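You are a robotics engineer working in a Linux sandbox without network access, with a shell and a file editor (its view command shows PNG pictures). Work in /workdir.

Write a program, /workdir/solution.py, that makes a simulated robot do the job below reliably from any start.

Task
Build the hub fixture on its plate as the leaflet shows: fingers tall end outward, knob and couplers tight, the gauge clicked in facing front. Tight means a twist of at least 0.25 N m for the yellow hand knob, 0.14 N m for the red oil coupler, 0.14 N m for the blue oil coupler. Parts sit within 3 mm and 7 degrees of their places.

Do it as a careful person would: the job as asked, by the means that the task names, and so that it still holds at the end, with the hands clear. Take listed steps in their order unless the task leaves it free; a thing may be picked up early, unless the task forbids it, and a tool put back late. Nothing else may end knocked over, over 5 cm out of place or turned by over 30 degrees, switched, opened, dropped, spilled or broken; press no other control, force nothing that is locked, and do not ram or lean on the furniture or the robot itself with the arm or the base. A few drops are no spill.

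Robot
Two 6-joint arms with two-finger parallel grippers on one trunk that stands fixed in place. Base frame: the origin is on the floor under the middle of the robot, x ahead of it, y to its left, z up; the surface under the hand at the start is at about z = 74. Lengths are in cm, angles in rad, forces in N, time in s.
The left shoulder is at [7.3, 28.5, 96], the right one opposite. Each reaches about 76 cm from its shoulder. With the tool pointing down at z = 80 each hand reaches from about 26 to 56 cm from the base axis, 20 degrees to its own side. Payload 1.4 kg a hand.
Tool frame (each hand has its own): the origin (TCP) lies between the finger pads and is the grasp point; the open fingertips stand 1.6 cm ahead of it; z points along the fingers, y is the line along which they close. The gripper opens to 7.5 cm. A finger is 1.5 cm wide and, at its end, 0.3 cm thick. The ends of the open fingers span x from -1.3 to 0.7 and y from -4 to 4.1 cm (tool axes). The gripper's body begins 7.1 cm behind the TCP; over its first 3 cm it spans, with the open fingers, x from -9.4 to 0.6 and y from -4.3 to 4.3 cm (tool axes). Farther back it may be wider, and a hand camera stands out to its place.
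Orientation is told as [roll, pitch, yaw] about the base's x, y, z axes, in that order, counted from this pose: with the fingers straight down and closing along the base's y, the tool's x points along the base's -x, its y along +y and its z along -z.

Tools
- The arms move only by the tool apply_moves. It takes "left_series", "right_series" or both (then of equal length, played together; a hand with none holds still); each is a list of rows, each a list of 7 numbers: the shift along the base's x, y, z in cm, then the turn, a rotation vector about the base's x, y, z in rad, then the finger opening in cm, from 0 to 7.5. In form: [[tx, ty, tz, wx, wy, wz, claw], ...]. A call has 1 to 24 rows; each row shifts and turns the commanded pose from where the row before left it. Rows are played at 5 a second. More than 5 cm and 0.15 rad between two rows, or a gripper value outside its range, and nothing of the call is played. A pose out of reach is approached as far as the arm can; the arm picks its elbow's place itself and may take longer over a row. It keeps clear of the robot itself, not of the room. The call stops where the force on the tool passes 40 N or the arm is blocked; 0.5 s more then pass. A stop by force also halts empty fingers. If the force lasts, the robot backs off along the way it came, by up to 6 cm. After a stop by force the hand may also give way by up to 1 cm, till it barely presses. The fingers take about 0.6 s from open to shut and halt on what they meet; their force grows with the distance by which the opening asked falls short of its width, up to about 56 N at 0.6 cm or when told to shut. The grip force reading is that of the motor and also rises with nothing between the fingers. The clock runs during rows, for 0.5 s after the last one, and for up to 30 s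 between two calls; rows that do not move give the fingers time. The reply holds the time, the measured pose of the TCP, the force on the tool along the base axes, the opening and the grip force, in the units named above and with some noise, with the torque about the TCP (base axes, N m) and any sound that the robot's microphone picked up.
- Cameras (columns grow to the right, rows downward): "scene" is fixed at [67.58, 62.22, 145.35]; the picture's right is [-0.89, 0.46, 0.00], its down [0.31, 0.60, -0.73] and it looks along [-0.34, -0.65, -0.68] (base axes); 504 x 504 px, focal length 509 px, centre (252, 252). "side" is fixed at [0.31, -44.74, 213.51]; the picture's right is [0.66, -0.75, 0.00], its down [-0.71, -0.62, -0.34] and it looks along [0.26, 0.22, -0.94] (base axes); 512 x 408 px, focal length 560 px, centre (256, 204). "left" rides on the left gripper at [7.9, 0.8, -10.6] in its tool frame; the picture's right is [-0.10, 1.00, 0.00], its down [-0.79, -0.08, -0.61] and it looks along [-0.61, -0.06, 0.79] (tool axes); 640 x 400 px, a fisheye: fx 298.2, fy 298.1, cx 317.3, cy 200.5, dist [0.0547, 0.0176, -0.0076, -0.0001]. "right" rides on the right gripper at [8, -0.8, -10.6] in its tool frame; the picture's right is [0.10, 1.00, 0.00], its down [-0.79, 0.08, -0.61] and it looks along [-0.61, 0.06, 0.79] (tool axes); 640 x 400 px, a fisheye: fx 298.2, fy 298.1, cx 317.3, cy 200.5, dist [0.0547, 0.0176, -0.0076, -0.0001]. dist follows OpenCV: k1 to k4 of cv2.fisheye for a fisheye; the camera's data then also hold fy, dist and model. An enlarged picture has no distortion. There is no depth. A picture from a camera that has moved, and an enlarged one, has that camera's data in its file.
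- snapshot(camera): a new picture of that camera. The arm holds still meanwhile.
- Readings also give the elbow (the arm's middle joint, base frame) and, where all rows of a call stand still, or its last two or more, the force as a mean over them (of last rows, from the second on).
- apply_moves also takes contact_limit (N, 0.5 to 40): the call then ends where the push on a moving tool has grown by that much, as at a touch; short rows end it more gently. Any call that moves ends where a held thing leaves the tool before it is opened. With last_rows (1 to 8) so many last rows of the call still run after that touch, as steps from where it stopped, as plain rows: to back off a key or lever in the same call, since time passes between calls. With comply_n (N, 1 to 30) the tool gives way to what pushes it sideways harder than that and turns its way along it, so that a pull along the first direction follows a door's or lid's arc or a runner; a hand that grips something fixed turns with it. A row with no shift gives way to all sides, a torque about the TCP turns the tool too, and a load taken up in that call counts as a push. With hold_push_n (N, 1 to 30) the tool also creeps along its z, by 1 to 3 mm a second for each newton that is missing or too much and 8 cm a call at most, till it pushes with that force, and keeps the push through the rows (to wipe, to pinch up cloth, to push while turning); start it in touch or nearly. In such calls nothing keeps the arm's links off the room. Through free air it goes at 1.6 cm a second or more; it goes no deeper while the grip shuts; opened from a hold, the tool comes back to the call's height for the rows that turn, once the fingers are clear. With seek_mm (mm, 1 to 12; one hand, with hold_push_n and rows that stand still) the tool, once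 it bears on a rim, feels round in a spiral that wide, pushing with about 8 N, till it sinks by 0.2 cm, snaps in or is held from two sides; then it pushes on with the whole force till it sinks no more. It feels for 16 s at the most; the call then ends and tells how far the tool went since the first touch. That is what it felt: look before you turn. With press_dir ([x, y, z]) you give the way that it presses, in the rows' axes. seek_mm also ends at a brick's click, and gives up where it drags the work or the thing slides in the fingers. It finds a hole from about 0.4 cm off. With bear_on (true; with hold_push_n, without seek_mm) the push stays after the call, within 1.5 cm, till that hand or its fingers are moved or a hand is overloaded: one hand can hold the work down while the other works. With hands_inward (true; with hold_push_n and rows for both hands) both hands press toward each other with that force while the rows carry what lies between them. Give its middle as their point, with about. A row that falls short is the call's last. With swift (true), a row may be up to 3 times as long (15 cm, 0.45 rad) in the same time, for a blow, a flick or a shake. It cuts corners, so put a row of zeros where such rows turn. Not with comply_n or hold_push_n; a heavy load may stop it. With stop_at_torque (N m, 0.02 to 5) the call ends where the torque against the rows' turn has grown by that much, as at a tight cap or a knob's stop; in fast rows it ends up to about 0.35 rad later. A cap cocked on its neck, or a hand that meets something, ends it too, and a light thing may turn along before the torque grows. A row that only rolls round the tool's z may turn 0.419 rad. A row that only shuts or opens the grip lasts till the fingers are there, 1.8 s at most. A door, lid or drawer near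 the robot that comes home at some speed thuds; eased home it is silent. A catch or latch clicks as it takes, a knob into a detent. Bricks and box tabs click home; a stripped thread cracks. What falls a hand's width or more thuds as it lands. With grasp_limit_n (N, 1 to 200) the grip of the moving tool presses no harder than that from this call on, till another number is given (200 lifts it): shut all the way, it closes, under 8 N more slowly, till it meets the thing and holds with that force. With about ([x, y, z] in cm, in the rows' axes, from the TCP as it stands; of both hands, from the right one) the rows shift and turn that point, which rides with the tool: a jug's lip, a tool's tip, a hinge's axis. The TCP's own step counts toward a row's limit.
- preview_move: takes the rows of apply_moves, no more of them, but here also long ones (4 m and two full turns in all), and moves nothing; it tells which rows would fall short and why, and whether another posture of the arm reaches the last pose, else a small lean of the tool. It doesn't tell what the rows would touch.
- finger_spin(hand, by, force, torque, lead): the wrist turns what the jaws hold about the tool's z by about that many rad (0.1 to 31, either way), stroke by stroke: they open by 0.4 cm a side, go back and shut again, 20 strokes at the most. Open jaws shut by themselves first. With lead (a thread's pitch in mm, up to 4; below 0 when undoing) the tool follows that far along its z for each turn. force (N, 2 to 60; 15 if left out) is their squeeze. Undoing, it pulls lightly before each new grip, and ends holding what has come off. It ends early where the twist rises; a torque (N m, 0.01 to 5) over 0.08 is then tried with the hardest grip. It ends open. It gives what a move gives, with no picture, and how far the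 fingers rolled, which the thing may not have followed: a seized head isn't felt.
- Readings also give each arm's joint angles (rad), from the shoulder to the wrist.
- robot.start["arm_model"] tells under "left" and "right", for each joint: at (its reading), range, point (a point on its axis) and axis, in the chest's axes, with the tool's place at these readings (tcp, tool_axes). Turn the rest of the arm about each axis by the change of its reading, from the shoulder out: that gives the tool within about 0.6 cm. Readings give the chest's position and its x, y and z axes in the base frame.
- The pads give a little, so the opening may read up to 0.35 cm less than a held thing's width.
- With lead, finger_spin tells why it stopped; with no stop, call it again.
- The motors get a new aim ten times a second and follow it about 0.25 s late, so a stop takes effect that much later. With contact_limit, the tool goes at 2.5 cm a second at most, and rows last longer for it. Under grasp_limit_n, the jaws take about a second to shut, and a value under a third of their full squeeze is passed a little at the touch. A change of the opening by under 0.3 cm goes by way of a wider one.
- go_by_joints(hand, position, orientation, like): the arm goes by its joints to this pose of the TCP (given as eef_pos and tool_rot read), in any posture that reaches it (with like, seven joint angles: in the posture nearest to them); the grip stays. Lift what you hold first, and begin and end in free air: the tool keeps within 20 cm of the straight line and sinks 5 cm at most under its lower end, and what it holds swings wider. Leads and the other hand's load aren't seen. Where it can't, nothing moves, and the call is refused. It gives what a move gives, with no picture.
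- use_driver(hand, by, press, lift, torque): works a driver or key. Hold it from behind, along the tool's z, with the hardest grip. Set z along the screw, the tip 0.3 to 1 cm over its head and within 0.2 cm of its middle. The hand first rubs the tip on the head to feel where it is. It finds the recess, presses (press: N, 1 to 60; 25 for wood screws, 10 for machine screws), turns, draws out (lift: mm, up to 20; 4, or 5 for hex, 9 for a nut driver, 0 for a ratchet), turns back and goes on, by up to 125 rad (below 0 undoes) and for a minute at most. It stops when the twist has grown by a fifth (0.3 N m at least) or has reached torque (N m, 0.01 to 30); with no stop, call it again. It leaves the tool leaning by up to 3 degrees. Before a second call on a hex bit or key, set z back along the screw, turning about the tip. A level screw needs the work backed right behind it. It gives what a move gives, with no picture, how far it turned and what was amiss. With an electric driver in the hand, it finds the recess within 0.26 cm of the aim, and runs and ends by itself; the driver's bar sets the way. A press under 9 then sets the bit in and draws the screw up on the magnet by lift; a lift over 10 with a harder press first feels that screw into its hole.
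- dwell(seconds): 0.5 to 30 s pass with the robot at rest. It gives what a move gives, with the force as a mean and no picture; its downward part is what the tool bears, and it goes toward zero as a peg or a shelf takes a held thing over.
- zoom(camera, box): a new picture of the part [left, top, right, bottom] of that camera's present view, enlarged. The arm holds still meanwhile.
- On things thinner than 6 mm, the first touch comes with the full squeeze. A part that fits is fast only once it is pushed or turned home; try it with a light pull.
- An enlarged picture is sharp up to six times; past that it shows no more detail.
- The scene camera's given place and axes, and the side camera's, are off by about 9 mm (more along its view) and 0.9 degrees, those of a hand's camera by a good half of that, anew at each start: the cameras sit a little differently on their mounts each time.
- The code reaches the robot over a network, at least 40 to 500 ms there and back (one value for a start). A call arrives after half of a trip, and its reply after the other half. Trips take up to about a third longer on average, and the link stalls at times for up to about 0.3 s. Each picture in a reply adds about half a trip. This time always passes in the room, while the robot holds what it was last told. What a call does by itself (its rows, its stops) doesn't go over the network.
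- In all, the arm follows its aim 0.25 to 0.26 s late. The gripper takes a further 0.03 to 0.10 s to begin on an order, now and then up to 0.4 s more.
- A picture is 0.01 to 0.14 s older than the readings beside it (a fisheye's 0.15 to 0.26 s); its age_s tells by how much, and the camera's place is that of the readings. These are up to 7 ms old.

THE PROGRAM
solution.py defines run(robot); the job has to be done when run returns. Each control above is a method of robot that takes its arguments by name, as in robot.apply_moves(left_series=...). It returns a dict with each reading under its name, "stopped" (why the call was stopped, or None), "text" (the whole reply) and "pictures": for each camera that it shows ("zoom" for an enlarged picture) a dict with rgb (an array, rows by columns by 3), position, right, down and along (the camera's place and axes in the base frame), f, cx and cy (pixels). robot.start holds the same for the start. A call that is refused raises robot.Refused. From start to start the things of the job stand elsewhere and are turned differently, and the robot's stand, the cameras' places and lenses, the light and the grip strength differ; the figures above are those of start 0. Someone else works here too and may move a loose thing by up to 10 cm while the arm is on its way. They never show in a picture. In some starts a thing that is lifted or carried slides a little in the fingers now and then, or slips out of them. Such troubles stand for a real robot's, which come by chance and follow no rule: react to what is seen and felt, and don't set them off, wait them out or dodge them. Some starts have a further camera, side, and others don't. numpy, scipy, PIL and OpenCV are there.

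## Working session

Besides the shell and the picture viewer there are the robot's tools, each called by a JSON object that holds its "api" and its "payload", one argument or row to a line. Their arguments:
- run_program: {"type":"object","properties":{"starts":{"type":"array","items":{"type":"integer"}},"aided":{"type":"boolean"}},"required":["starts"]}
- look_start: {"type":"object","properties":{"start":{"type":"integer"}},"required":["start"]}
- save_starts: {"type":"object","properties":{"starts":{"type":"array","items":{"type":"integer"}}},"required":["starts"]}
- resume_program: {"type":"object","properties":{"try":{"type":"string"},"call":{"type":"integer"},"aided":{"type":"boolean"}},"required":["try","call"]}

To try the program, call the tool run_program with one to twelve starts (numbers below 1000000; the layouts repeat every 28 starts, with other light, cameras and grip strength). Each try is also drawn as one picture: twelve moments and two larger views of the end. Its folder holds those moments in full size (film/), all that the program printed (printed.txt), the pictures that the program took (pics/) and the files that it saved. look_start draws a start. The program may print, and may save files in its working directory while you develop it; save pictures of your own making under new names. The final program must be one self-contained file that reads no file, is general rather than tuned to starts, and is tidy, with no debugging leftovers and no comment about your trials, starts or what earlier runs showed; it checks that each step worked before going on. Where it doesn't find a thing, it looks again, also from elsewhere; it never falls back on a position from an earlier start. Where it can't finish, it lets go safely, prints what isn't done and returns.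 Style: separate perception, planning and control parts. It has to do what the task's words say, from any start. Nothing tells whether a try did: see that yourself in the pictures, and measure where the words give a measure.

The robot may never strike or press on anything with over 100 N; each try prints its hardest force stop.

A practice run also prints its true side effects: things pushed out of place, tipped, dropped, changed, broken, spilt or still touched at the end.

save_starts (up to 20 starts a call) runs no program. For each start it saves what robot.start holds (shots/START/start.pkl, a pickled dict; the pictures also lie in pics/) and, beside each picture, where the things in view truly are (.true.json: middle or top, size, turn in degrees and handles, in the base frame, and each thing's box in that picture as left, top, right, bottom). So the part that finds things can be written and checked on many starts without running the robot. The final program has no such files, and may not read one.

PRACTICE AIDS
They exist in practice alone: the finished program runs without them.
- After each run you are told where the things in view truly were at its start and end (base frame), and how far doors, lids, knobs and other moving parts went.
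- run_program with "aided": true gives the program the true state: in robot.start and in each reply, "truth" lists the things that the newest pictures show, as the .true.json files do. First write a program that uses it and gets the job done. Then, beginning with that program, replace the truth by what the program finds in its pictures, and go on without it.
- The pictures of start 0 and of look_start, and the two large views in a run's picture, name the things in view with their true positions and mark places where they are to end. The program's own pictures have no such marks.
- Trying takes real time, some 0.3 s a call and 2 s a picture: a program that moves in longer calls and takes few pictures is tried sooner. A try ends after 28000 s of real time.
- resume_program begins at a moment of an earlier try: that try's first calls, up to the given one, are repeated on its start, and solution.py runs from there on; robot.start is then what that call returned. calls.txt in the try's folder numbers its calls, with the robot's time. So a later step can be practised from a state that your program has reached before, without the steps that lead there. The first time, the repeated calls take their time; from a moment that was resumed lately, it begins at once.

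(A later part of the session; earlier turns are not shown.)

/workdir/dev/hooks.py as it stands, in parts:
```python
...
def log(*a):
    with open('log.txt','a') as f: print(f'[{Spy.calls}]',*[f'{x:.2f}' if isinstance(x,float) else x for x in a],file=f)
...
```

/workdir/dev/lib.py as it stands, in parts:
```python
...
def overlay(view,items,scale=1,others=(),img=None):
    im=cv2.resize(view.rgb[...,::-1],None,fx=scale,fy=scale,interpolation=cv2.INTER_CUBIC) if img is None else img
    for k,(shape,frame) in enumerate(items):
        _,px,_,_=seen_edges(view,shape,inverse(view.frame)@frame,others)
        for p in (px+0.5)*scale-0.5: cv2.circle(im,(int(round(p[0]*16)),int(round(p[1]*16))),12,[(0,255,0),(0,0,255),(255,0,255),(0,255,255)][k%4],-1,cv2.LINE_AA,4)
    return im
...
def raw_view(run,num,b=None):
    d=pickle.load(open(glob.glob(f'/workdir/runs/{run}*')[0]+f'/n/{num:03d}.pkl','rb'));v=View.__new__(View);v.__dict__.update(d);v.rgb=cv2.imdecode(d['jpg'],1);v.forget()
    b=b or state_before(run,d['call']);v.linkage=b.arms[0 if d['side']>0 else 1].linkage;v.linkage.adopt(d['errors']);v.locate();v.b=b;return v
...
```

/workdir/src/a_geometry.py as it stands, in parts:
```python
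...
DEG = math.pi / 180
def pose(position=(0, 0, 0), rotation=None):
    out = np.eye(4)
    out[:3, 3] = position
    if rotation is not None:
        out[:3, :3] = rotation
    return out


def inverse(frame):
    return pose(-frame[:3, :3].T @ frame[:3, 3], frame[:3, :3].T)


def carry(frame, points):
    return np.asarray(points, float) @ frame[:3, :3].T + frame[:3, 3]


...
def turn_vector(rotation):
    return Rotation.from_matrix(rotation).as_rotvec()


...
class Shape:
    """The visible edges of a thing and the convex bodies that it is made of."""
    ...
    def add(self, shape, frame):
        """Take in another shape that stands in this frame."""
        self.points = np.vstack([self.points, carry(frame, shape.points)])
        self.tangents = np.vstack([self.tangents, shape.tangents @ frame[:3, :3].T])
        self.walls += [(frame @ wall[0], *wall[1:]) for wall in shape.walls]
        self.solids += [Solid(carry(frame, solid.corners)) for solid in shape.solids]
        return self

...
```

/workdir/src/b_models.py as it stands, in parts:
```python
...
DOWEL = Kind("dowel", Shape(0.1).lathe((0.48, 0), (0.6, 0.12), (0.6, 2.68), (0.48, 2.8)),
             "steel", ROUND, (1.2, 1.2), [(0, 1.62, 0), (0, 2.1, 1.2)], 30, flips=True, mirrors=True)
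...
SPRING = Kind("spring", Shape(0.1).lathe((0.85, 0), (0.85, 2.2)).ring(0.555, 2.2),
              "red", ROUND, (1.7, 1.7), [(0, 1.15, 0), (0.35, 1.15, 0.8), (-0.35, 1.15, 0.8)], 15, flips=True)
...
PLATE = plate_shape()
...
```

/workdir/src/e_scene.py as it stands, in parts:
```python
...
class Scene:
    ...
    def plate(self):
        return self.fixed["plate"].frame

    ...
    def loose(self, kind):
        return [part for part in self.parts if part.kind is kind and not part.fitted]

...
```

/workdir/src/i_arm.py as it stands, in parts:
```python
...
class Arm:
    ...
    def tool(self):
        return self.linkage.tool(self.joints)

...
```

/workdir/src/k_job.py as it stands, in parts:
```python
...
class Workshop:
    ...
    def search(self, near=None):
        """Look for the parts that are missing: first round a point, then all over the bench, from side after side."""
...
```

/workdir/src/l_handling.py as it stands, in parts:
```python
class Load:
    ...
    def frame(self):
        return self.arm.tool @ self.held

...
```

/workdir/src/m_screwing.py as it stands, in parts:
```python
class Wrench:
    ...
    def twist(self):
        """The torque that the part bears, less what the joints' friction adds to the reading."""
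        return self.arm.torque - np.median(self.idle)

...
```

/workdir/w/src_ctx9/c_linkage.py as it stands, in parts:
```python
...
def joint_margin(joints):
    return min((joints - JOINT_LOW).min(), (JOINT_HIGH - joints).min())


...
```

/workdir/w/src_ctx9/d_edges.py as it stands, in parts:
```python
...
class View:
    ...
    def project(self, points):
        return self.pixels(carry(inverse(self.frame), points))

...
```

View /workdir/w/a.png

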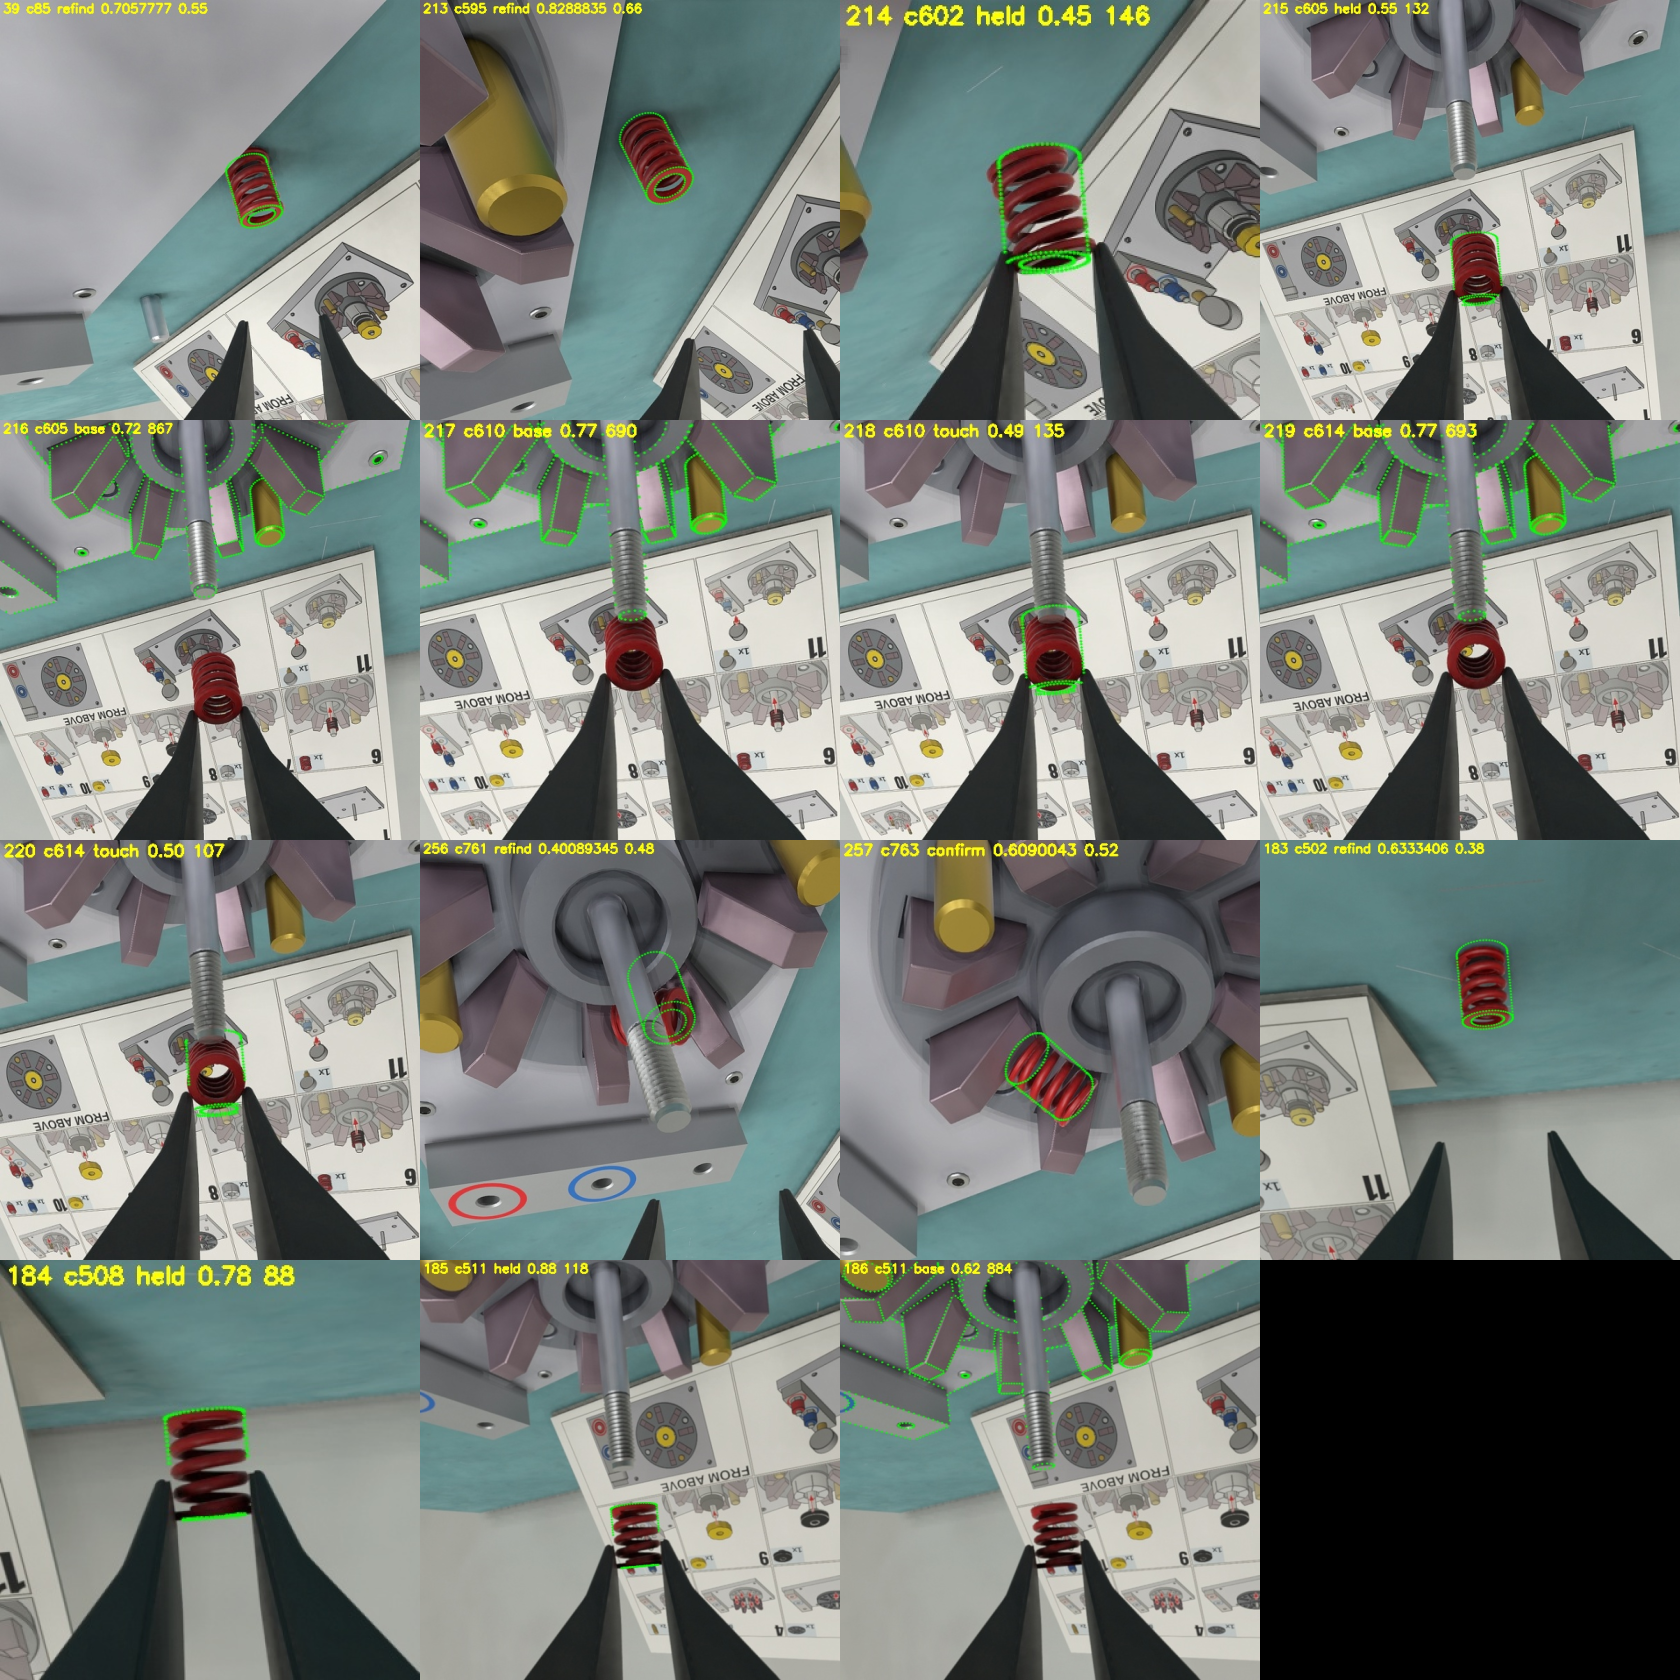

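```bash
cd /workdir; cat dev/lib.py; cat src/c_linkage.py; sed -n 80,88p runs/046_start105/calls.txt
```

```text
import glob,os,sys,pickle,json,time
exec(''.join(open(f).read() for f in sorted(glob.glob('/workdir/src/*.py'))+['/workdir/dev/hooks.py']))
def load_pic(path):
    p=json.load(open(path+'.json'));p['rgb']=cv2.imread(path+'.png')[...,::-1];return p
def overlay(view,items,scale=1,others=(),img=None):
    im=cv2.resize(view.rgb[...,::-1],None,fx=scale,fy=scale,interpolation=cv2.INTER_CUBIC) if img is None else img
    for k,(shape,frame) in enumerate(items):
        _,px,_,_=seen_edges(view,shape,inverse(view.frame)@frame,others)
        for p in (px+0.5)*scale-0.5: cv2.circle(im,(int(round(p[0]*16)),int(round(p[1]*16))),12,[(0,255,0),(0,0,255),(255,0,255),(0,255,255)][k%4],-1,cv2.LINE_AA,4)
    return im
def tile(ims,out,cols=3,size=None):
    if size: ims=[cv2.resize(a,None,fx=size/max(a.shape[:2]),fy=size/max(a.shape[:2]),interpolation=cv2.INTER_AREA) for a in ims]
    h=max(a.shape[0] for a in ims);w=max(a.shape[1] for a in ims)
    ims=[cv2.copyMakeBorder(a,0,h-a.shape[0],0,w-a.shape[1],0) for a in ims]
    while len(ims)%cols: ims.append(np.zeros_like(ims[0]))
    cv2.imwrite(out,np.vstack([np.hstack(ims[k:k+cols]) for k in range(0,len(ims),cols)]))
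def label(im,t): cv2.putText(im,str(t),(4,16),0,0.5,(0,255,255),1);return im
def load_log(path):
    d=pickle.load(open(path,'rb'));Ls={}
    for k,x in d['links'].items(): L=Linkage.__new__(Linkage);L.__dict__.update(x);Ls[k]=L
    V=[]
    for t,x in d['views']:
        x.pop('tone',None);v=View.__new__(View);v.__dict__.update(x);v.linkage=Ls[v.side];v.locate();v.tag=t;v.forget();V.append(v)
    d['V']=V;d['L']=Ls;return d
def last_state(run):
    return restore(max(glob.glob(f'/workdir/runs/{run}/state_*.pkl'),key=lambda p:int(p.split('_')[-1][:-4])))
def pic_view(run,num,w,side=None):
    f=glob.glob(f'/workdir/runs/{run}/pics/{num:03d}_*.png')[0][:-4];p=load_pic(f);v=View(p)
    arms=[a for a in w.arms if side in (None,a.side)]
    if f.split('_')[-1] in ('left','right'): arms=[a for a in w.arms if a.side==f.split('_')[-1]]
    a=max(arms,key=lambda a:-np.abs(a.linkage.told_pose(a.linkage.told_joints(v.given@inverse(a.linkage.told_mount)))@a.linkage.told_mount-v.given).max()+0.01*joint_margin(a.linkage.told_joints(v.given@inverse(a.linkage.told_mount))))
    v.linkage=a.linkage;v.joints=a.linkage.told_joints(v.given@inverse(a.linkage.told_mount));v.table_hues=table_hues(v,a.table_hues);v.locate();return v

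def raw_view(run,num,b=None):
    d=pickle.load(open(glob.glob(f'/workdir/runs/{run}*')[0]+f'/n/{num:03d}.pkl','rb'));v=View.__new__(View);v.__dict__.update(d);v.rgb=cv2.imdecode(d['jpg'],1);v.forget()
    b=b or state_before(run,d['call']);v.linkage=b.arms[0 if d['side']>0 else 1].linkage;v.linkage.adopt(d['errors']);v.locate();v.b=b;return v
def state_before(run,call):
    fs=sorted(glob.glob(glob.glob(f'/workdir/runs/{run}*')[0]+'/state_*.pkl'),key=lambda p:int(p.split('_')[-1][:-4]))
    return restore(([f for f in fs if int(f.split('_')[-1][:-4])<call] or fs[:1])[-1])
def note_at(run,call,tag):
    d=glob.glob(f'/workdir/runs/{run}*')[0]
    for f in sorted(glob.glob(d+f'/n/*_{tag}.jpg')):
        n=int(f.split('/')[-1][:3])
        if pickle.load(open(d+f'/n/{n:03d}.pkl','rb'))['call']==call: return n
_named['BEAM']=STAND;_restore0=restore
def restore(path):
    b=_restore0(path);sc=b.scene
    if 'beam' in sc.fixed: del sc.fixed['beam'];sc.fixed={'stand':Thing(STAND,np.eye(4)),**sc.fixed}
    for t in sc.things():
        t.__dict__.setdefault('confirmed',False);t.__dict__.setdefault('landings',[])
    b.__dict__.setdefault('vetted',{})
    return b
# =============================================================================
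# The arm's linkage, and what its readings leave out
# =============================================================================

TOOL_DOWN = np.diag([-1.0, 1.0, -1.0])
UPPER_ARM, FOREARM, FOREARM_BEND = 26.4, math.hypot(24.5, 6), math.atan2(6, 24.5)
WRIST_LINK, WRIST_TO_TCP = 7.42, np.array([4.4, 0.0, 16.61])
JOINT_LOW = np.array([-2.0, -1.53, FOREARM_BEND + 0.25, -1.535, 0.04, -2.059])
JOINT_HIGH = np.array([2.2, 2.05, 2.9, 1.535, 3.10, 2.059])
JOINT_STIFFNESS = np.array([80.0, 80.0, 80.0, 10.0, 10.0, 10.0])
JOINT_MIDDLE = np.array([0.5, 0.4, 1.5, 1.0, 1.57, 0.0])

OFFSETS, GAINS, PLAY, FOOT, MOUNT = slice(0, 6), slice(6, 12), slice(12, 14), slice(14, 20), slice(20, 26)
ERROR_SPREAD = np.r_[0.025, 0.015, 0.015, 0.06, 0.04, 0.05, [0.008] * 6, 0.003, 0.003,
                     0.3, 0.3, 0.8, 0.007, 0.012, 0.001, 0.5, 0.5, 0.7, [0.008] * 3]
UNEXPLAINED = np.array([0.05] * 3 + [0.002] * 3)


class Linkage:
    """Maps joint readings to the pose that the robot tells, and to the pose that the tool truly has."""

    def __init__(self, side, told_mount):
        self.mirror = 1.0 if side == "right" else -1.0
        self.shoulder = np.array([6.0, -30.0 * self.mirror, 96.0])
        self.told_mount = told_mount
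        self.mount_information, self.mount_seen = np.zeros((6, 6)), np.zeros(6)
        self.adopt(np.zeros(len(ERROR_SPREAD)))

    def adopt(self, errors):
        self.errors = errors
        self.mount = self.told_mount @ twist(errors[MOUNT])
        self.foot = pose(self.shoulder) @ twist(errors[FOOT]) @ pose(-self.shoulder)
        self.unfoot = inverse(self.foot)

    def told_pose(self, joints):
        upper, fore, link = joints[1], joints[1] + joints[2] - FOREARM_BEND, joints[1:4].sum()
        out = 2 + UPPER_ARM * math.sin(upper) + FOREARM * math.sin(fore) + WRIST_LINK * math.sin(link)
        up = UPPER_ARM * math.cos(upper) + FOREARM * math.cos(fore) + WRIST_LINK * math.cos(link)
        heading = about_z(self.mirror * joints[0])
        rotation = (heading @ about_y(link - math.pi) @ about_x(self.mirror * (math.pi / 2 - joints[4]))
                    @ about_z(-self.mirror * joints[5]) @ TOOL_DOWN)
        return pose(self.shoulder + heading @ (out, 0, up) + rotation @ WRIST_TO_TCP, rotation)

    def told_joints(self, tool):
        """The joints for a told pose; an arm that is too short comes out stretched."""
        x, y, z = tool[:3, 3] - tool[:3, :3] @ WRIST_TO_TCP - self.shoulder
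        heading = math.atan2(y, x)
        wrist = about_z(-heading) @ tool[:3, :3] @ TOOL_DOWN
        pitch, roll = math.atan2(wrist[0, 2], wrist[2, 2]), math.asin(min(1, max(-1, -wrist[1, 2])))
        out, up = math.hypot(x, y) - 2 + WRIST_LINK * math.sin(pitch), z + WRIST_LINK * math.cos(pitch)
        fold = (out * out + up * up - UPPER_ARM ** 2 - FOREARM ** 2) / (2 * UPPER_ARM * FOREARM)
        fold = math.acos(min(1, max(-1, fold)))
        upper = math.atan2(out, up) - math.atan2(FOREARM * math.sin(fold), UPPER_ARM + FOREARM * math.cos(fold))
        elbow = fold + FOREARM_BEND
        return np.array([self.mirror * heading, upper, elbow, pitch + math.pi - upper - elbow,
                         math.pi / 2 - self.mirror * roll, -self.mirror * math.atan2(wrist[1, 0], wrist[1, 1])])

    def limbs(self, joints):
        """Middles of balls of about 5 cm radius that hold the forearm and the wrist."""
        upper, fore, link = (np.array([math.sin(angle), 0, math.cos(angle)])
                             for angle in (joints[1], joints[1] + joints[2] - FOREARM_BEND, joints[1:4].sum()))
        balls = [UPPER_ARM * upper + share / 3 * FOREARM * fore for share in range(4)]
        balls += [balls[3] + WRIST_LINK * link + back * np.array([-link[2], 0, link[0]]) for back in (0, 5)]
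        return self.shoulder + (np.array(balls) + (2, 0, 0)) @ about_z(self.mirror * joints[0]).T

    def give(self, joints, point, force):
        """How far the joint commands must lead for a point of the tool to exert a force (N)."""
        here = carry(self.told_pose(joints), point)
        levers = np.array([carry(self.told_pose(joints + step), point) - here for step in 1e-4 * np.eye(6)]) / 1e-2
        return levers @ force / JOINT_STIFFNESS

    def _slack(self, joints):
        """How far each joint truly stands from its reading; the wrist's play follows the hand's weight."""
        pitch, roll = joints[1:4].sum() - math.pi, joints[4] - math.pi / 2
        loads = np.array([math.sin(pitch), math.sin(roll) * math.cos(pitch)])
        slack = self.errors[OFFSETS] + self.errors[GAINS] * (joints - JOINT_MIDDLE)
        slack[3:5] += self.errors[PLAY] * np.tanh(loads / 0.05)
        return slack

    def tool(self, joints):
        return self.foot @ self.told_pose(joints + self._slack(joints))

    def camera(self, joints):
        return self.tool(joints) @ self.mount

    def joints(self, tool):
        """The readings at which the tool truly has this pose."""
        true = self.told_joints(self.unfoot @ tool)
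        return true - self._slack(true - self._slack(true - self.errors[OFFSETS]))


def joint_margin(joints):
    return min((joints - JOINT_LOW).min(), (JOINT_HIGH - joints).min())


class Sighting:
    """The plate's pose in a hand camera's frame, with the joint readings at that moment."""

    def __init__(self, linkage, joints, local, information):
        self.linkage, self.joints, self.local = linkage, joints, local
        doubt = np.linalg.inv(information + 1e-3 * np.eye(6)) + np.diag(UNEXPLAINED ** 2)
        self.weight = np.linalg.cholesky(np.linalg.inv(doubt)).T

    def miss(self, plate):
        return self.weight @ twist_of(inverse(self.linkage.camera(self.joints) @ self.local) @ plate)


def calibrate(linkages, sightings, plate, rounds=3):
    """Adjust the linkages' errors and the plate's place until all sightings agree; gives the plate."""
    size, nudge = len(ERROR_SPREAD), 1e-5
    for _ in range(rounds):
        normal, pull = 1e-3 * np.eye(len(linkages) * size + 3), np.zeros(len(linkages) * size + 3)
        for index, linkage in enumerate(linkages):
            own, errors = np.arange(index * size, (index + 1) * size), linkage.errors
            normal[own, own] += ERROR_SPREAD ** -2
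            pull[own] -= errors / ERROR_SPREAD ** 2
            normal[np.ix_(own[MOUNT], own[MOUNT])] += linkage.mount_information
            pull[own[MOUNT]] += linkage.mount_information @ (linkage.mount_seen - errors[MOUNT])
            seen = [sighting for sighting in sightings if sighting.linkage is linkage]
            if not seen:
                continue
            misses = np.array([sighting.miss(plate) for sighting in seen])
            columns = []
            for step in nudge * np.eye(size + 3):
                linkage.adopt(errors + step[:size])
                moved = plate @ upright(step[-3], step[-2], 0, step[-1])
                columns.append((np.array([sighting.miss(moved) for sighting in seen]) - misses).ravel() / nudge)
            linkage.adopt(errors)
            squares = (misses ** 2).sum(axis=1)
            weights = np.repeat(1 / (1 + squares / max(12, 2 * np.median(squares))), 6)
            slopes, used = np.array(columns), np.r_[own, -3, -2, -1]
            normal[np.ix_(used, used)] += (slopes * weights) @ slopes.T
            pull[used] -= (slopes * weights) @ misses.ravel()
        step = np.linalg.solve(normal, pull)
        for index, linkage in enumerate(linkages):
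            linkage.adopt(linkage.errors + step[index * size:(index + 1) * size])
        plate = plate @ upright(step[-3], step[-2], 0, step[-1])
    return plate


80 135.8 s zoom
81 136.7 s zoom
82 149.0 s apply_moves
83 153.2 s apply_moves
84 154.6 s apply_moves
85 154.8 s zoom
86 167.3 s apply_moves
87 167.6 s zoom
88 169.5 s apply_moves
```

```bash
cd /workdir; cat src/d_edges.py
```

```text
# =============================================================================
# Perception: pictures and the fitting of shapes to their edges
# =============================================================================

class View:
    """One picture with its lens and the camera's pose in the room."""

    def __init__(self, picture, frame=None):
        self.rgb = np.ascontiguousarray(picture["rgb"])
        self.height, self.width = self.rgb.shape[:2]
        self.focal = np.array([picture["f"], picture.get("fy", picture["f"])])
        self.centre = np.array([picture["cx"], picture["cy"]]) - 0.5
        self.distortion = picture.get("dist")
        self.given = pose(picture["position"], Rotation.from_matrix(np.column_stack(
            [picture["right"], picture["down"], picture["along"]])).as_matrix())
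        self.frame = self.given if frame is None else frame
        self.linkage, self.joints, self.gap, self.screens, self.table_hues = None, None, OPEN, [], None
        self.forget()

    def forget(self):
        """Drop what can be worked out from the picture again."""
        self._tone, self._hues, self._grains = None, None, {}

    def shrink(self, share):
        """Make the picture smaller, to this share of its width."""
        size = np.round(np.array([self.width, self.height]) * share).astype(int)
        shares = size / (self.width, self.height)
        self.rgb = cv2.resize(self.rgb, size.tolist(), interpolation=cv2.INTER_AREA)
        self.focal, self.centre = self.focal * shares, (self.centre + 0.5) * shares - 0.5
        self.width, self.height = size.tolist()
        self.forget()

    @property
    def tone(self):
        if self._tone is None:
            self._tone = cv2.GaussianBlur(np.log(self.rgb.astype(np.float32) + 24), (0, 0), 0.8)
        return self._tone

    @property
    def hues(self):
        """Green over red, blue over green, and brightness, each as a logarithm."""
        if self._hues is None:
            red, green, blue = cv2.split(cv2.GaussianBlur(np.log(self.rgb.astype(np.float32) + 4), (0, 0), 0.8))
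            self._hues = np.stack([green - red, blue - green, green])
        return self._hues

    def paint(self, colour):
        """How surely each pixel has this colour, judged against the light that the teal table shows."""
        green, blue, bright = self.hues + (np.float32((0.42, 0.04, 0)) - self.table_hues)[:, None, None]
        margins = {
            "table": lambda: [(0.14 - np.abs(green - 0.42)) / 0.06, (0.1 - np.abs(blue - 0.04)) / 0.04],
            "steel": lambda: [(0.29 - green) / 0.14, (green + 0.04) / 0.04, (blue + 0.02) / 0.04, (bright + 1.2) / 0.3],
            "mauve": lambda: [(0.28 - green) / 0.12, (green + 0.4) / 0.1, (blue - 0.065) / 0.03],
            "pink": lambda: [(-0.02 - green) / 0.04, (green + 0.3) / 0.1, (blue - 0.07) / 0.03],
            "black": lambda: [(0.3 - green) / 0.1, (green + 0.3) / 0.1, (0.1 - blue) / 0.04, (-0.7 - bright) / 0.3],
            "yellow": lambda: [(-0.3 - blue) / 0.15, (green + 0.7) / 0.1],
            "red": lambda: [(-0.4 - green) / 0.2, (blue + 0.3) / 0.1],
            "blue": lambda: [(green - 0.6) / 0.2, (blue - 0.25) / 0.1]}[colour]()
        margin = functools.reduce(np.minimum, margins)
        return np.clip(0.5 + (np.maximum(margin, (-0.9 - bright) / 0.3) if colour == "mauve" else margin), 0, 1)

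    def cover(self, things, margin):
        """A mask of the hand and of these shapes in their frames, grown by so many pixels."""
        mask, to_camera = np.zeros((self.height, self.width), np.uint8), inverse(self.frame)
        for shape, frame in self.screens + [(shape, to_camera @ frame) for shape, frame in things]:
            for solid in shape.solids:
                points = carry(frame, solid.outline)
                points = points[points[:, 2] > 0.15 * np.linalg.norm(points, axis=1)]
                if len(points) > 2:
                    cv2.fillConvexPoly(mask, cv2.convexHull(self.pixels(points).round().astype(np.int32)), 1)
        return cv2.dilate(mask, cv2.getStructuringElement(cv2.MORPH_ELLIPSE, (2 * margin + 1,) * 2)) > 0

    def scale_at(self, point):
        """Pixels per centimetre."""
        return self.focal[0] / np.linalg.norm(point - self.frame[:3, 3])

    def locate(self):
        """Take a hand camera's pose, and the hand's place in its picture, from the arm's calibration."""
        self.frame = self.linkage.camera(self.joints)
        self.screens = [(hand_shape(round(self.gap, 1)), inverse(self.linkage.mount))]

    def _bend(self, angle):
        k, square = self.distortion, angle * angle
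        return angle * (1 + square * (k[0] + square * (k[1] + square * (k[2] + square * k[3]))))

    def pixels(self, points):
        """Where points given in the camera's own frame appear."""
        flat = points[..., :2]
        if self.distortion is None:
            return flat / np.maximum(points[..., 2:], 1e-3) * self.focal + self.centre
        radius = np.maximum(np.linalg.norm(flat, axis=-1, keepdims=True), 1e-9)
        angle = np.minimum(np.arctan2(radius, points[..., 2:]), 1.4)
        return flat / radius * self._bend(angle) * self.focal + self.centre

    def project(self, points):
        return self.pixels(carry(inverse(self.frame), points))

    def rays(self, pixels):
        flat = (np.asarray(pixels, float) - self.centre) / self.focal
        if self.distortion is None:
            local = unit(np.concatenate([flat, np.ones_like(flat[..., :1])], axis=-1))
        else:
            radius = np.maximum(np.linalg.norm(flat, axis=-1, keepdims=True), 1e-9)
            angles = np.linspace(0, 1.4, 300)
            angle = np.interp(radius, self._bend(angles), angles)
            local = np.concatenate([flat / radius * np.sin(angle), np.cos(angle)], axis=-1)
        return local @ self.frame[:3, :3].T

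    def on_level(self, pixels, z):
        """The points at height z that the pixels show."""
        rays, eye = self.rays(pixels), self.frame[:3, 3]
        return eye + rays * (z - eye[2]) / np.minimum(rays[..., 2:], -0.02)

    def inside(self, pixels, border=3):
        within = ((pixels >= border) & (pixels < np.array([self.width, self.height]) - border)).all(axis=-1)
        if self.distortion is not None:
            within &= np.linalg.norm((pixels - self.centre) / self.focal, axis=-1) < 1.15
        return within

    def screened(self, points, others=(), margin=0.12):
        """Which points (camera frame) lie behind the hand or behind the other things."""
        hidden = np.zeros(len(points), bool)
        to_camera = inverse(self.frame)
        for shape, frame in self.screens + [(shape, to_camera @ frame) for shape, frame in others]:
            back = inverse(frame)
            hidden |= shape.hides(back[:3, 3], carry(back, points), margin)
        return hidden

    @staticmethod
    def sample(image, pixels):
        pixels = pixels.astype(np.float32)
        return cv2.remap(image, pixels[..., 0], pixels[..., 1], cv2.INTER_LINEAR,
                         borderMode=cv2.BORDER_REPLICATE)

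    def grain(self, shrink):
        """Strength and doubled direction of the edges in the picture made smaller by this factor."""
        if shrink not in self._grains:
            small = cv2.resize(self.tone, None, fx=1 / shrink, fy=1 / shrink, interpolation=cv2.INTER_AREA)
            small = cv2.GaussianBlur(small, (0, 0), 0.7)
            x, y = (cv2.Sobel(small, cv2.CV_32F, *order, scale=0.125) for order in ((1, 0), (0, 1)))
            self._grains[shrink] = cv2.merge([sum(cv2.split(x * x - y * y)), sum(cv2.split(2 * x * y))])
        return self._grains[shrink]

    def crossings(self, pixels, normals, reach, keep=4):
        """Offsets and strengths of the clearest edges that cross each normal."""
        steps = np.arange(-reach - 2, reach + 3.0)
        sideways = normals[:, ::-1] * (1, -1)
        line = pixels[:, None] + steps[None, :, None] * normals[:, None]
        profile = sum(self.sample(self.tone, line + side * sideways[:, None]) for side in (-2, -1, 0, 1, 2)) / 5
        change = np.linalg.norm(profile[:, 2:] - profile[:, :-2], axis=2)
        before, middle, after = change[:, :-2], change[:, 1:-1], change[:, 2:]
        peak = (middle >= before) & (middle > after) & (middle > 0.035)
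        offsets = steps[2:-2] + 0.5 * (before - after) / np.minimum(before + after - 2 * middle, -1e-6)
        strengths = np.where(peak, middle, 0)
        best = np.argsort(-strengths, axis=1)[:, :keep]
        return np.take_along_axis(offsets, best, 1), np.take_along_axis(strengths, best, 1)


def seen_edges(view, shape, local, others=()):
    """The visible edge points of a shape that has the pose local in the camera's frame."""
    points, tangents, seen = shape.edges(inverse(local)[:3, 3])
    placed = carry(local, points)
    pixels = view.pixels(placed)
    along = view.pixels(carry(local, points + 0.01 * tangents)) - pixels
    seen &= view.inside(pixels) & (placed[:, 2] > 1)
    seen[seen] = ~view.screened(placed[seen], others)
    return points[seen], pixels[seen], unit(along[seen])[:, ::-1] * (1, -1), seen


def edge_slopes(view, local, points, normals):
    """Pixels of the points, and how they move along the normals with a twist of the shape."""
    pixels = view.pixels(carry(local, points))
    placed = carry(local, points)
    slide = np.stack([((view.pixels(placed + 0.01 * axis) - pixels) * normals).sum(axis=1) / 0.01
                      for axis in local[:3, :3].T], axis=1)
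    return pixels, np.hstack([slide, np.cross(points, slide)])


class Fit:
    """A fitted pose in the room, the share of edges that bear it out, and its information matrix."""

    def __init__(self, frame, support=0.0, count=0, information=None):
        self.frame, self.support, self.count, self.information = frame, support, count, information


def fit_shape(view, shape, guess, spread, reaches=(8, 4, 3), others=(), prior=None):
    """Move a shape onto the picture's edges; spread tells how far each twist axis may stray from the prior."""
    local = inverse(view.frame) @ guess
    anchor = inverse(view.frame) @ (guess if prior is None else prior)
    stiffness = np.diag(np.asarray(spread, float) ** -2) if np.ndim(spread) == 1 else spread
    for reach in reaches:
        points, origin, normals, _ = seen_edges(view, shape, local, others)
        if len(points) < 8:
            return Fit(guess)
        offsets, strengths = view.crossings(origin, normals, reach)
        clarity = strengths / (strengths + 0.12)
        for width in (0.6 * reach, 0.45 * reach, 0.3 * reach, 0.3 * reach):
            width = max(width, 0.7)
            pixels, slopes = edge_slopes(view, local, points, normals)
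            misses = offsets - ((pixels - origin) * normals).sum(axis=1)[:, None]
            votes = clarity * np.exp(-0.5 * (misses / width) ** 2)
            best = votes.argmax(axis=1)[:, None]
            miss, vote = np.take_along_axis(misses, best, 1)[:, 0], np.take_along_axis(votes, best, 1)[:, 0]
            weights = vote / (2.0 * width) ** 2
            information = slopes.T @ (slopes * weights[:, None])
            pull = slopes.T @ (weights * miss) - stiffness @ twist_of(inverse(anchor) @ local)
            local = local @ twist(np.linalg.solve(information + stiffness, pull))
    return Fit(view.frame @ local, float(np.mean((np.abs(miss) < 1.2) & (vote > 0))), len(points), information)


def filling(view, paint, corners, shifts=np.zeros((1, 2))):
    """For each shift in pixels, the mean paint inside the corners' outline, and that just around it."""
    hull = cv2.convexHull(view.project(corners).astype(np.float32))[:, 0]
    hull = np.vstack([hull, hull[:1]])
    lengths = np.r_[0, np.cumsum(np.linalg.norm(np.diff(hull, axis=0), axis=1))]
    rim = np.stack([np.interp(np.linspace(0, lengths[-1], 24, endpoint=False), lengths, axis) for axis in hull.T], 1)
    middle = rim.mean(axis=0)
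    inner = np.vstack([middle + share * (rim[::step] - middle) for share, step in ((0.8, 1), (0.5, 2), (0.2, 6))])
    outer = rim + unit(rim - middle) * max(2.5, 0.2 * view.scale_at(corners[0]))
    return np.array([view.sample(paint, points + shifts[:, None]).mean(axis=1) for points in (inner, outer)])


def slide_shape(view, shape, guess, radius, others=(), level=True, paint=None, coloured=None):
    """Shift a shape, level or across the line of sight, by up to radius to where it suits the picture best."""
    points, pixels, normals, _ = seen_edges(view, shape, inverse(view.frame) @ guess, others)
    if len(points) < 8:
        return guess, 0.0
    keep = np.linspace(0, len(points) - 1, min(len(points), 130)).astype(int)
    middle = carry(guess, points.mean(axis=0))
    reach = radius * view.scale_at(middle)
    shrink = int(max(1, round(reach / 14)))
    steps = np.arange(-round(reach / shrink), round(reach / shrink) + 1)
    shifts = np.stack(np.meshgrid(steps, steps), axis=-1).reshape(-1, 2)
    shifts = shifts[np.linalg.norm(shifts, axis=1) <= steps[-1] + 0.5]
    grain = view.sample(view.grain(shrink), (pixels[keep] + 0.5) / shrink - 0.5 + shifts[:, None])
    x, y = normals[keep].T.astype(np.float32)
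    across = np.sqrt(np.maximum(grain[..., 0] * (x * x - y * y) + grain[..., 1] * (2 * x * y), 0))
    scores = (across / (across + 0.04)).mean(axis=1)
    if paint is not None:
        scores = scores + (0.6, -0.6) @ filling(view, paint, coloured, shrink * shifts)
    target = view.project(middle) + shrink * shifts[scores.argmax()]
    eye = view.frame[:3, 3]
    moved = view.on_level(target, middle[2]) if level else eye + np.linalg.norm(middle - eye) * view.rays(target)
    return shifted(guess, moved - middle), float(scores.max())
```

```bash
cd /workdir/w; cat > r1.py <<'E'
exec(open('/workdir/dev/lib.py').read())
v=raw_view('046_start105',39);sc=v.b.scene
sp=sc.loose(SPRING)[0]
print(v.joints,joint_margin(v.joints),v.frame[:3,3],v.linkage.tool(v.joints)[:3,3],sp.frame[:3,3])
print(v.linkage.errors)
for s in v.b.sightings:
    if s.linkage is v.linkage: print(s.joints)
items=[(PLATE,sc.plate)]+[(p.shape,p.frame) for p in sc.parts]
cv2.imwrite('a.png',overlay(v,items,1.6))
E
timeout 100 python r1.py; ls ../runs/046_start105/pics | sed -n 1,60p | tr '\n' ' '
```

```text
[ 0.325  1.269  0.635  0.472  1.341 -0.441] 0.14507499420344683 [59.592 15.776 83.661] [69.005  6.433 82.282] [69.909  6.354 73.994]
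[ 0.013 -0.001  0.003 -0.061  0.042 -0.029 -0.004  0.003 -0.001 -0.005  0.001  0.001 -0.     0.001 -0.056 -0.153  0.212  0.    -0.001 -0.    -0.658  0.003 -0.176  0.004  0.008 -0.002]
[0.461 0.818 0.657 1.378 1.564 0.007]
[0.424 0.541 1.356 0.827 1.527 0.021]
[0.577 0.999 0.679 1.218 1.9   0.893]
[0.068 1.079 0.766 1.228 0.973 1.785]
[0.534 0.877 0.963 0.971 1.79  0.603]
[0.476 0.815 1.107 0.823 1.671 0.308]
[ 0.262  0.661  1.429  0.579  1.137 -0.551]
[ 0.274  0.984  0.705  1.209  1.143 -0.853]
[ 0.803  1.074  0.629  1.397  2.081 -1.732]
000_left.json 000_left.png 000_right.json 000_right.png 000_scene.json 000_scene.png 000_side.json 000_side.png 004_zoom.json 004_zoom.png 005_right.json 005_right.png 007_right.json 007_right.png 010_right.json 010_right.png 012_right.json 012_right.png 014_right.json 014_right.png 017_right.json 017_right.png 019_right.json 019_right.png 022_right.json 022_right.png 024_right.json 024_right.png 028_zoom.json 028_zoom.png 029_left.json 029_left.png 032_left.json 032_left.png 034_left.json 034_left.png 038_left.json 038_left.png 042_left.json 042_left.png 044_left.json 044_left.png 047_left.json 047_left.png 049_left.json 049_left.png 053_left.json 053_left.png 056_left.json 056_left.png 057_zoom.json 057_zoom.png 058_zoom.json 058_zoom.png 059_zoom.json 059_zoom.png 060_zoom.json 060_zoom.png 063_left.json 063_left.png 
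```

View /workdir/w/a.png

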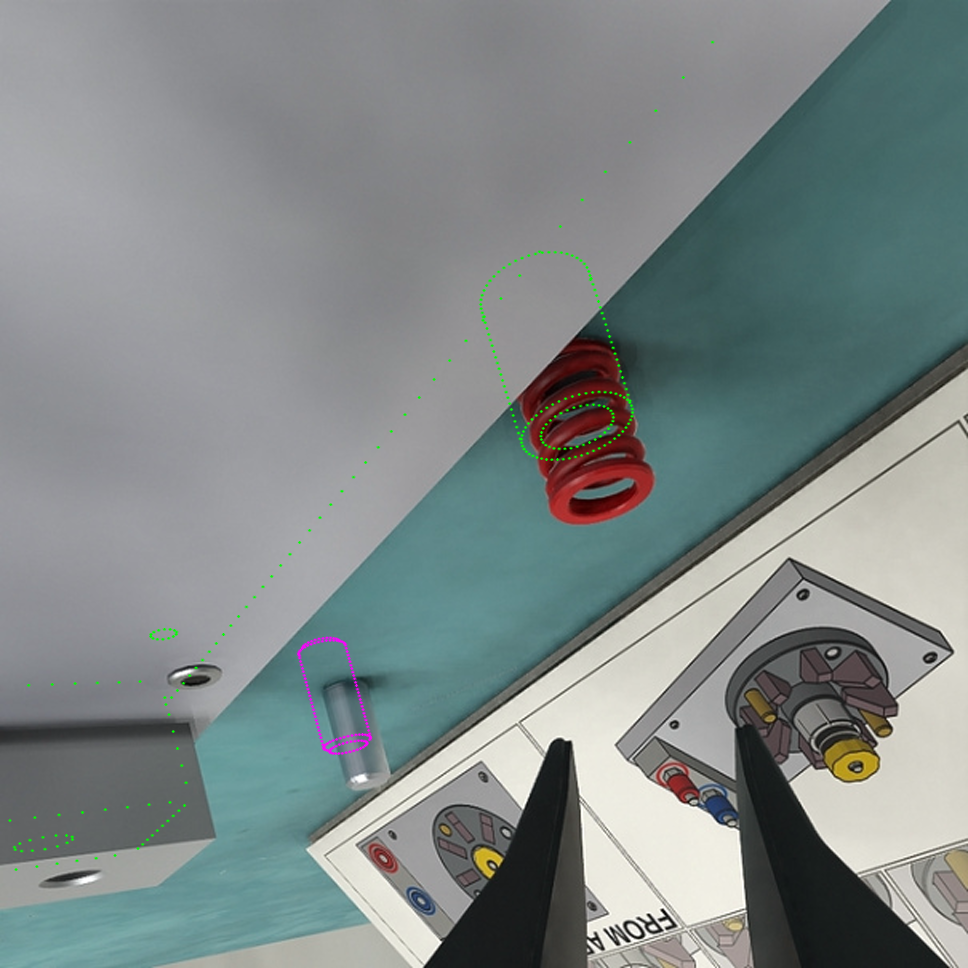

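```bash
cd /workdir/w; cat >> r1.py <<'E'
best=None
fr=pose(sp.frame[:3,3])
shape=Shape(1.0)
for t in [sc.fixed['plate']]+sc.parts: shape.add(t.shape,inverse(fr)@t.frame)
# manual correspondences
from scipy.optimize import least_squares
dw=min(sc.loose(DOWEL),key=lambda p:np.linalg.norm(v.project(p.middle)*1.6-(335,700)))
P=[carry(sp.frame,(0,0,2.2)),carry(dw.frame,(0,0,2.8)),carry(sc.plate,(7.3,-10,0.125)),carry(sc.plate,(5.8,-14.5,2.5)),carry(sc.plate,(8,-12.5,2.5)),carry(sc.plate,(8,-16.5,2.5))]
Q=np.array([(601,492),(367,782),(194,676),(70,879),(215,838),(158,885)])/1.6
f0=v.frame.copy()
def res(x):
    v.frame=f0@twist(x);return np.r_[(v.project(np.array(P))-Q).ravel(),x[:3]*0.3,x[3:]*3]
r=least_squares(res,np.zeros(6));print(r.x,r.fun);v.frame=f0@twist(r.x);print((v.frame-f0)[:3,3],turn_vector(v.frame[:3,:3]@f0[:3,:3].T)/DEG)
print('plate',sc.plate[:3,3])
E
timeout 100 python r1.py | tail -4; grep -h resume ../runs/04[1-6]*/log.txt | wc -l;  grep resume ../runs/046*/log.txt | cut -c1-150
```

```text
[ 0.803  1.074  0.629  1.397  2.081 -1.732]
[-0.117 -0.52  -0.344  0.019 -0.01  -0.017] [ 0.136 -0.562  0.487  0.066  0.037  1.73   0.672 -0.942 -0.255 -0.28  -1.162 -0.008 -0.035 -0.156 -0.103  0.056 -0.031 -0.05 ]
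[-0.245  0.32  -0.49 ] [ 0.204  1.53  -0.144]
plate [58.891  8.99  76.   ]
126
../runs/046_start103/log.txt:[806]   resume [ 0.007  0.026 -0.08   0.023 -0.008  0.004]
../runs/046_start103/log.txt:[855]   resume [ 0.004 -0.03   0.072 -0.039 -0.001  0.   ]
../runs/046_start103/log.txt:[902]   resume [ 0.004 -0.04   0.06  -0.05   0.016  0.005]
../runs/046_start105/log.txt:[55]   resume [ 0.012 -0.014  0.06  -0.025  0.001 -0.001]
../runs/046_start105/log.txt:[69]   resume [-0.001  0.029 -0.099  0.075 -0.003 -0.008]
../runs/046_start105/log.txt:[83]   resume [ 0.003 -0.09   0.164 -0.11  -0.028  0.013]
../runs/046_start105/log.txt:[148]   resume [-0.008 -0.032  0.068 -0.038 -0.002  0.009]
../runs/046_start105/log.txt:[273]   resume [ 0.008 -0.024  0.044 -0.06  -0.015  0.012]
../runs/046_start105/log.txt:[281]   resume [ 0.003  0.048 -0.092  0.057 -0.003 -0.01 ]
../runs/046_start105/log.txt:[295]   resume [-0.049  0.067 -0.054  0.021  0.024 -0.056]
../runs/046_start105/log.txt:[329]   resume [ 0.003 -0.062  0.105 -0.065  0.01   0.007]
../runs/046_start105/log.txt:[730]   resume [ 0.002 -0.045  0.098 -0.044  0.009 -0.011]
../runs/046_start105/log.txt:[833]   resume [ 0.011 -0.036  0.094 -0.041 -0.006 -0.003]
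../runs/046_start105/log.txt:[847]   resume [ 0.001 -0.048  0.152 -0.113 -0.01   0.018]
../runs/046_start105/log.txt:[879]   resume [ 0.014  0.036 -0.069  0.025  0.015 -0.009]
../runs/046_start105/log.txt:[889]   resume [-0.008 -0.032  0.054 -0.032 -0.063 -0.012]
../runs/046_start105/log.txt:[894]   resume [-0.235 -0.229  0.144 -0.025  0.033 -0.467]
../runs/046_start105/log.txt:[929]   resume [-0.078 -0.08   0.062 -0.023  0.03  -0.154]
../runs/046_start89/log.txt:[52]   resume [ 0.001 -0.049  0.062 -0.048  0.004  0.003]
../runs/046_start89/log.txt:[281]   resume [-0.002 -0.028  0.063 -0.067 -0.031  0.004]
../runs/046_start89/log.txt:[289]   resume [-0.002  0.026 -0.07   0.028 -0.008 -0.009]
../runs/046_start89/log.txt:[351]   resume [ 0.056 -0.101  0.213 -0.167  0.025  0.055]
../runs/046_start89/log.txt:[359]   resume [ 0.     0.04  -0.062  0.025  0.004 -0.009]
../runs/046_start89/log.txt:[375]   resume [-0.086  0.12  -0.113  0.025 -0.041 -0.083]
../runs/046_start89/log.txt:[439]   resume [ 0.062 -0.029  0.102 -0.098  0.023  0.061]
../runs/046_start89/log.txt:[448]   resume [-0.021  0.049 -0.068  0.036 -0.04  -0.006]
../runs/046_start89/log.txt:[492]   resume [-0.037  0.083 -0.087  0.028 -0.018 -0.045]
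../runs/046_start89/log.txt:[604]   resume [ 0.002  0.041 -0.081  0.073  0.011  0.004]
../runs/046_start93/log.txt:[786]   resume [-0.001  0.005 -0.018  0.027  0.019  0.07 ]
```

```bash
cd /workdir/w; cat > r2.py <<'E'
import re,glob,numpy as np
rows=[]
for run in sorted(glob.glob('/workdir/runs/04[1-6]*')):
    try: L=open(run+'/log.txt').read().split('\n')
    except: continue
    plan=None;want=False
    for l in L:
        m=re.search(r'== plan (\D+) ([\d.]+) (\w)\w+ .* tilt ([\d.]+) ([\d.]+) up (\S+) roll (\S+) (direct|relay).*\] (\S+)',l)
        if m: plan=m
        if 'gripped' in l: want=True;gap=float(l.split()[-2])
        m=re.search(r'\] held ([\d.]+) (\d+) (\d+) \[(.*?)\] \[(.*?)\] (\S+)',l)
        if m and want:
            want=False;d=np.array(m[4].split(),float);a=np.array(m[5].split(),float)
            rows.append((run[-7:],l.split(']')[0][1:],plan[1],float(plan[4]),float(plan[9]),float(m[1]),np.hypot(*d[:2]),d[2],np.linalg.norm(a),gap))
import collections
for lo,hi in ((0,15),(15,26),(26,33),(33,40),(40,48),(48,70)):
    r=[x for x in rows if lo<=x[3]<hi and x[4]<10]
    h=np.array([x[6] for x in r]);z=np.array([x[7] for x in r])
    print(lo,hi,len(r),'xy pct',np.percentile(h,[50,75,90,97]).round(2),'z',np.percentile(z,[3,25,50,75,97]).round(2))
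for x in rows:
    if x[6]>0.45 or x[2]=='spring': print(*[f'{y:.2f}' if isinstance(y,float) else y for y in x])
E
python r2.py
```

```text
0 15 66 xy pct [0.07 0.12 0.15 0.22] z [-0.46 -0.23 -0.1   0.02  0.25]
15 26 65 xy pct [0.11 0.18 0.23 0.3 ] z [-0.32 -0.16 -0.03  0.04  0.26]
26 33 57 xy pct [0.11 0.21 0.26 0.37] z [-0.29 -0.19 -0.12  0.01  0.23]
33 40 73 xy pct [0.2  0.26 0.3  0.38] z [-0.27 -0.2  -0.11 -0.05  0.13]
40 48 13 xy pct [0.13 0.2  0.23 0.31] z [-0.31 -0.18 -0.1  -0.04  0.02]
48 70 11 xy pct [0.21 0.34 0.46 0.8 ] z [-0.65 -0.29 -0.17  0.03  0.14]
start61 265 finger 0.00 0.05 0.79 0.91 -0.85 18.90 1.15
start61 561 pin 50.00 0.06 0.73 0.46 -0.23 1.47 1.28
start61 598 spring 32.00 0.21 0.83 0.03 0.08 0.53 1.64
start61 616 spring 32.00 0.00 0.86 0.46 -0.27 0.93 1.63
start77 96 spring 42.00 0.11 0.79 0.19 -0.04 1.21 1.63
start90 437 spring 0.00 0.03 0.85 0.08 -0.16 0.69 1.65
start97 593 spring 32.00 0.04 0.89 0.44 -0.19 0.50 1.63
tart100 438 spring 16.00 0.08 0.91 0.21 -0.21 1.29 1.65
tart103 508 spring 55.00 0.03 0.78 0.94 -0.31 0.24 1.59
tart105 602 spring 42.00 0.04 0.45 0.23 -0.33 0.41 1.65
tart106 383 spring 0.00 0.09 0.90 0.12 -0.16 0.48 1.64
start89 535 spring 35.00 0.14 0.85 0.05 0.02 0.31 1.59
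start93 457 spring 29.00 0.06 0.84 0.33 -0.33 1.15 1.64
```

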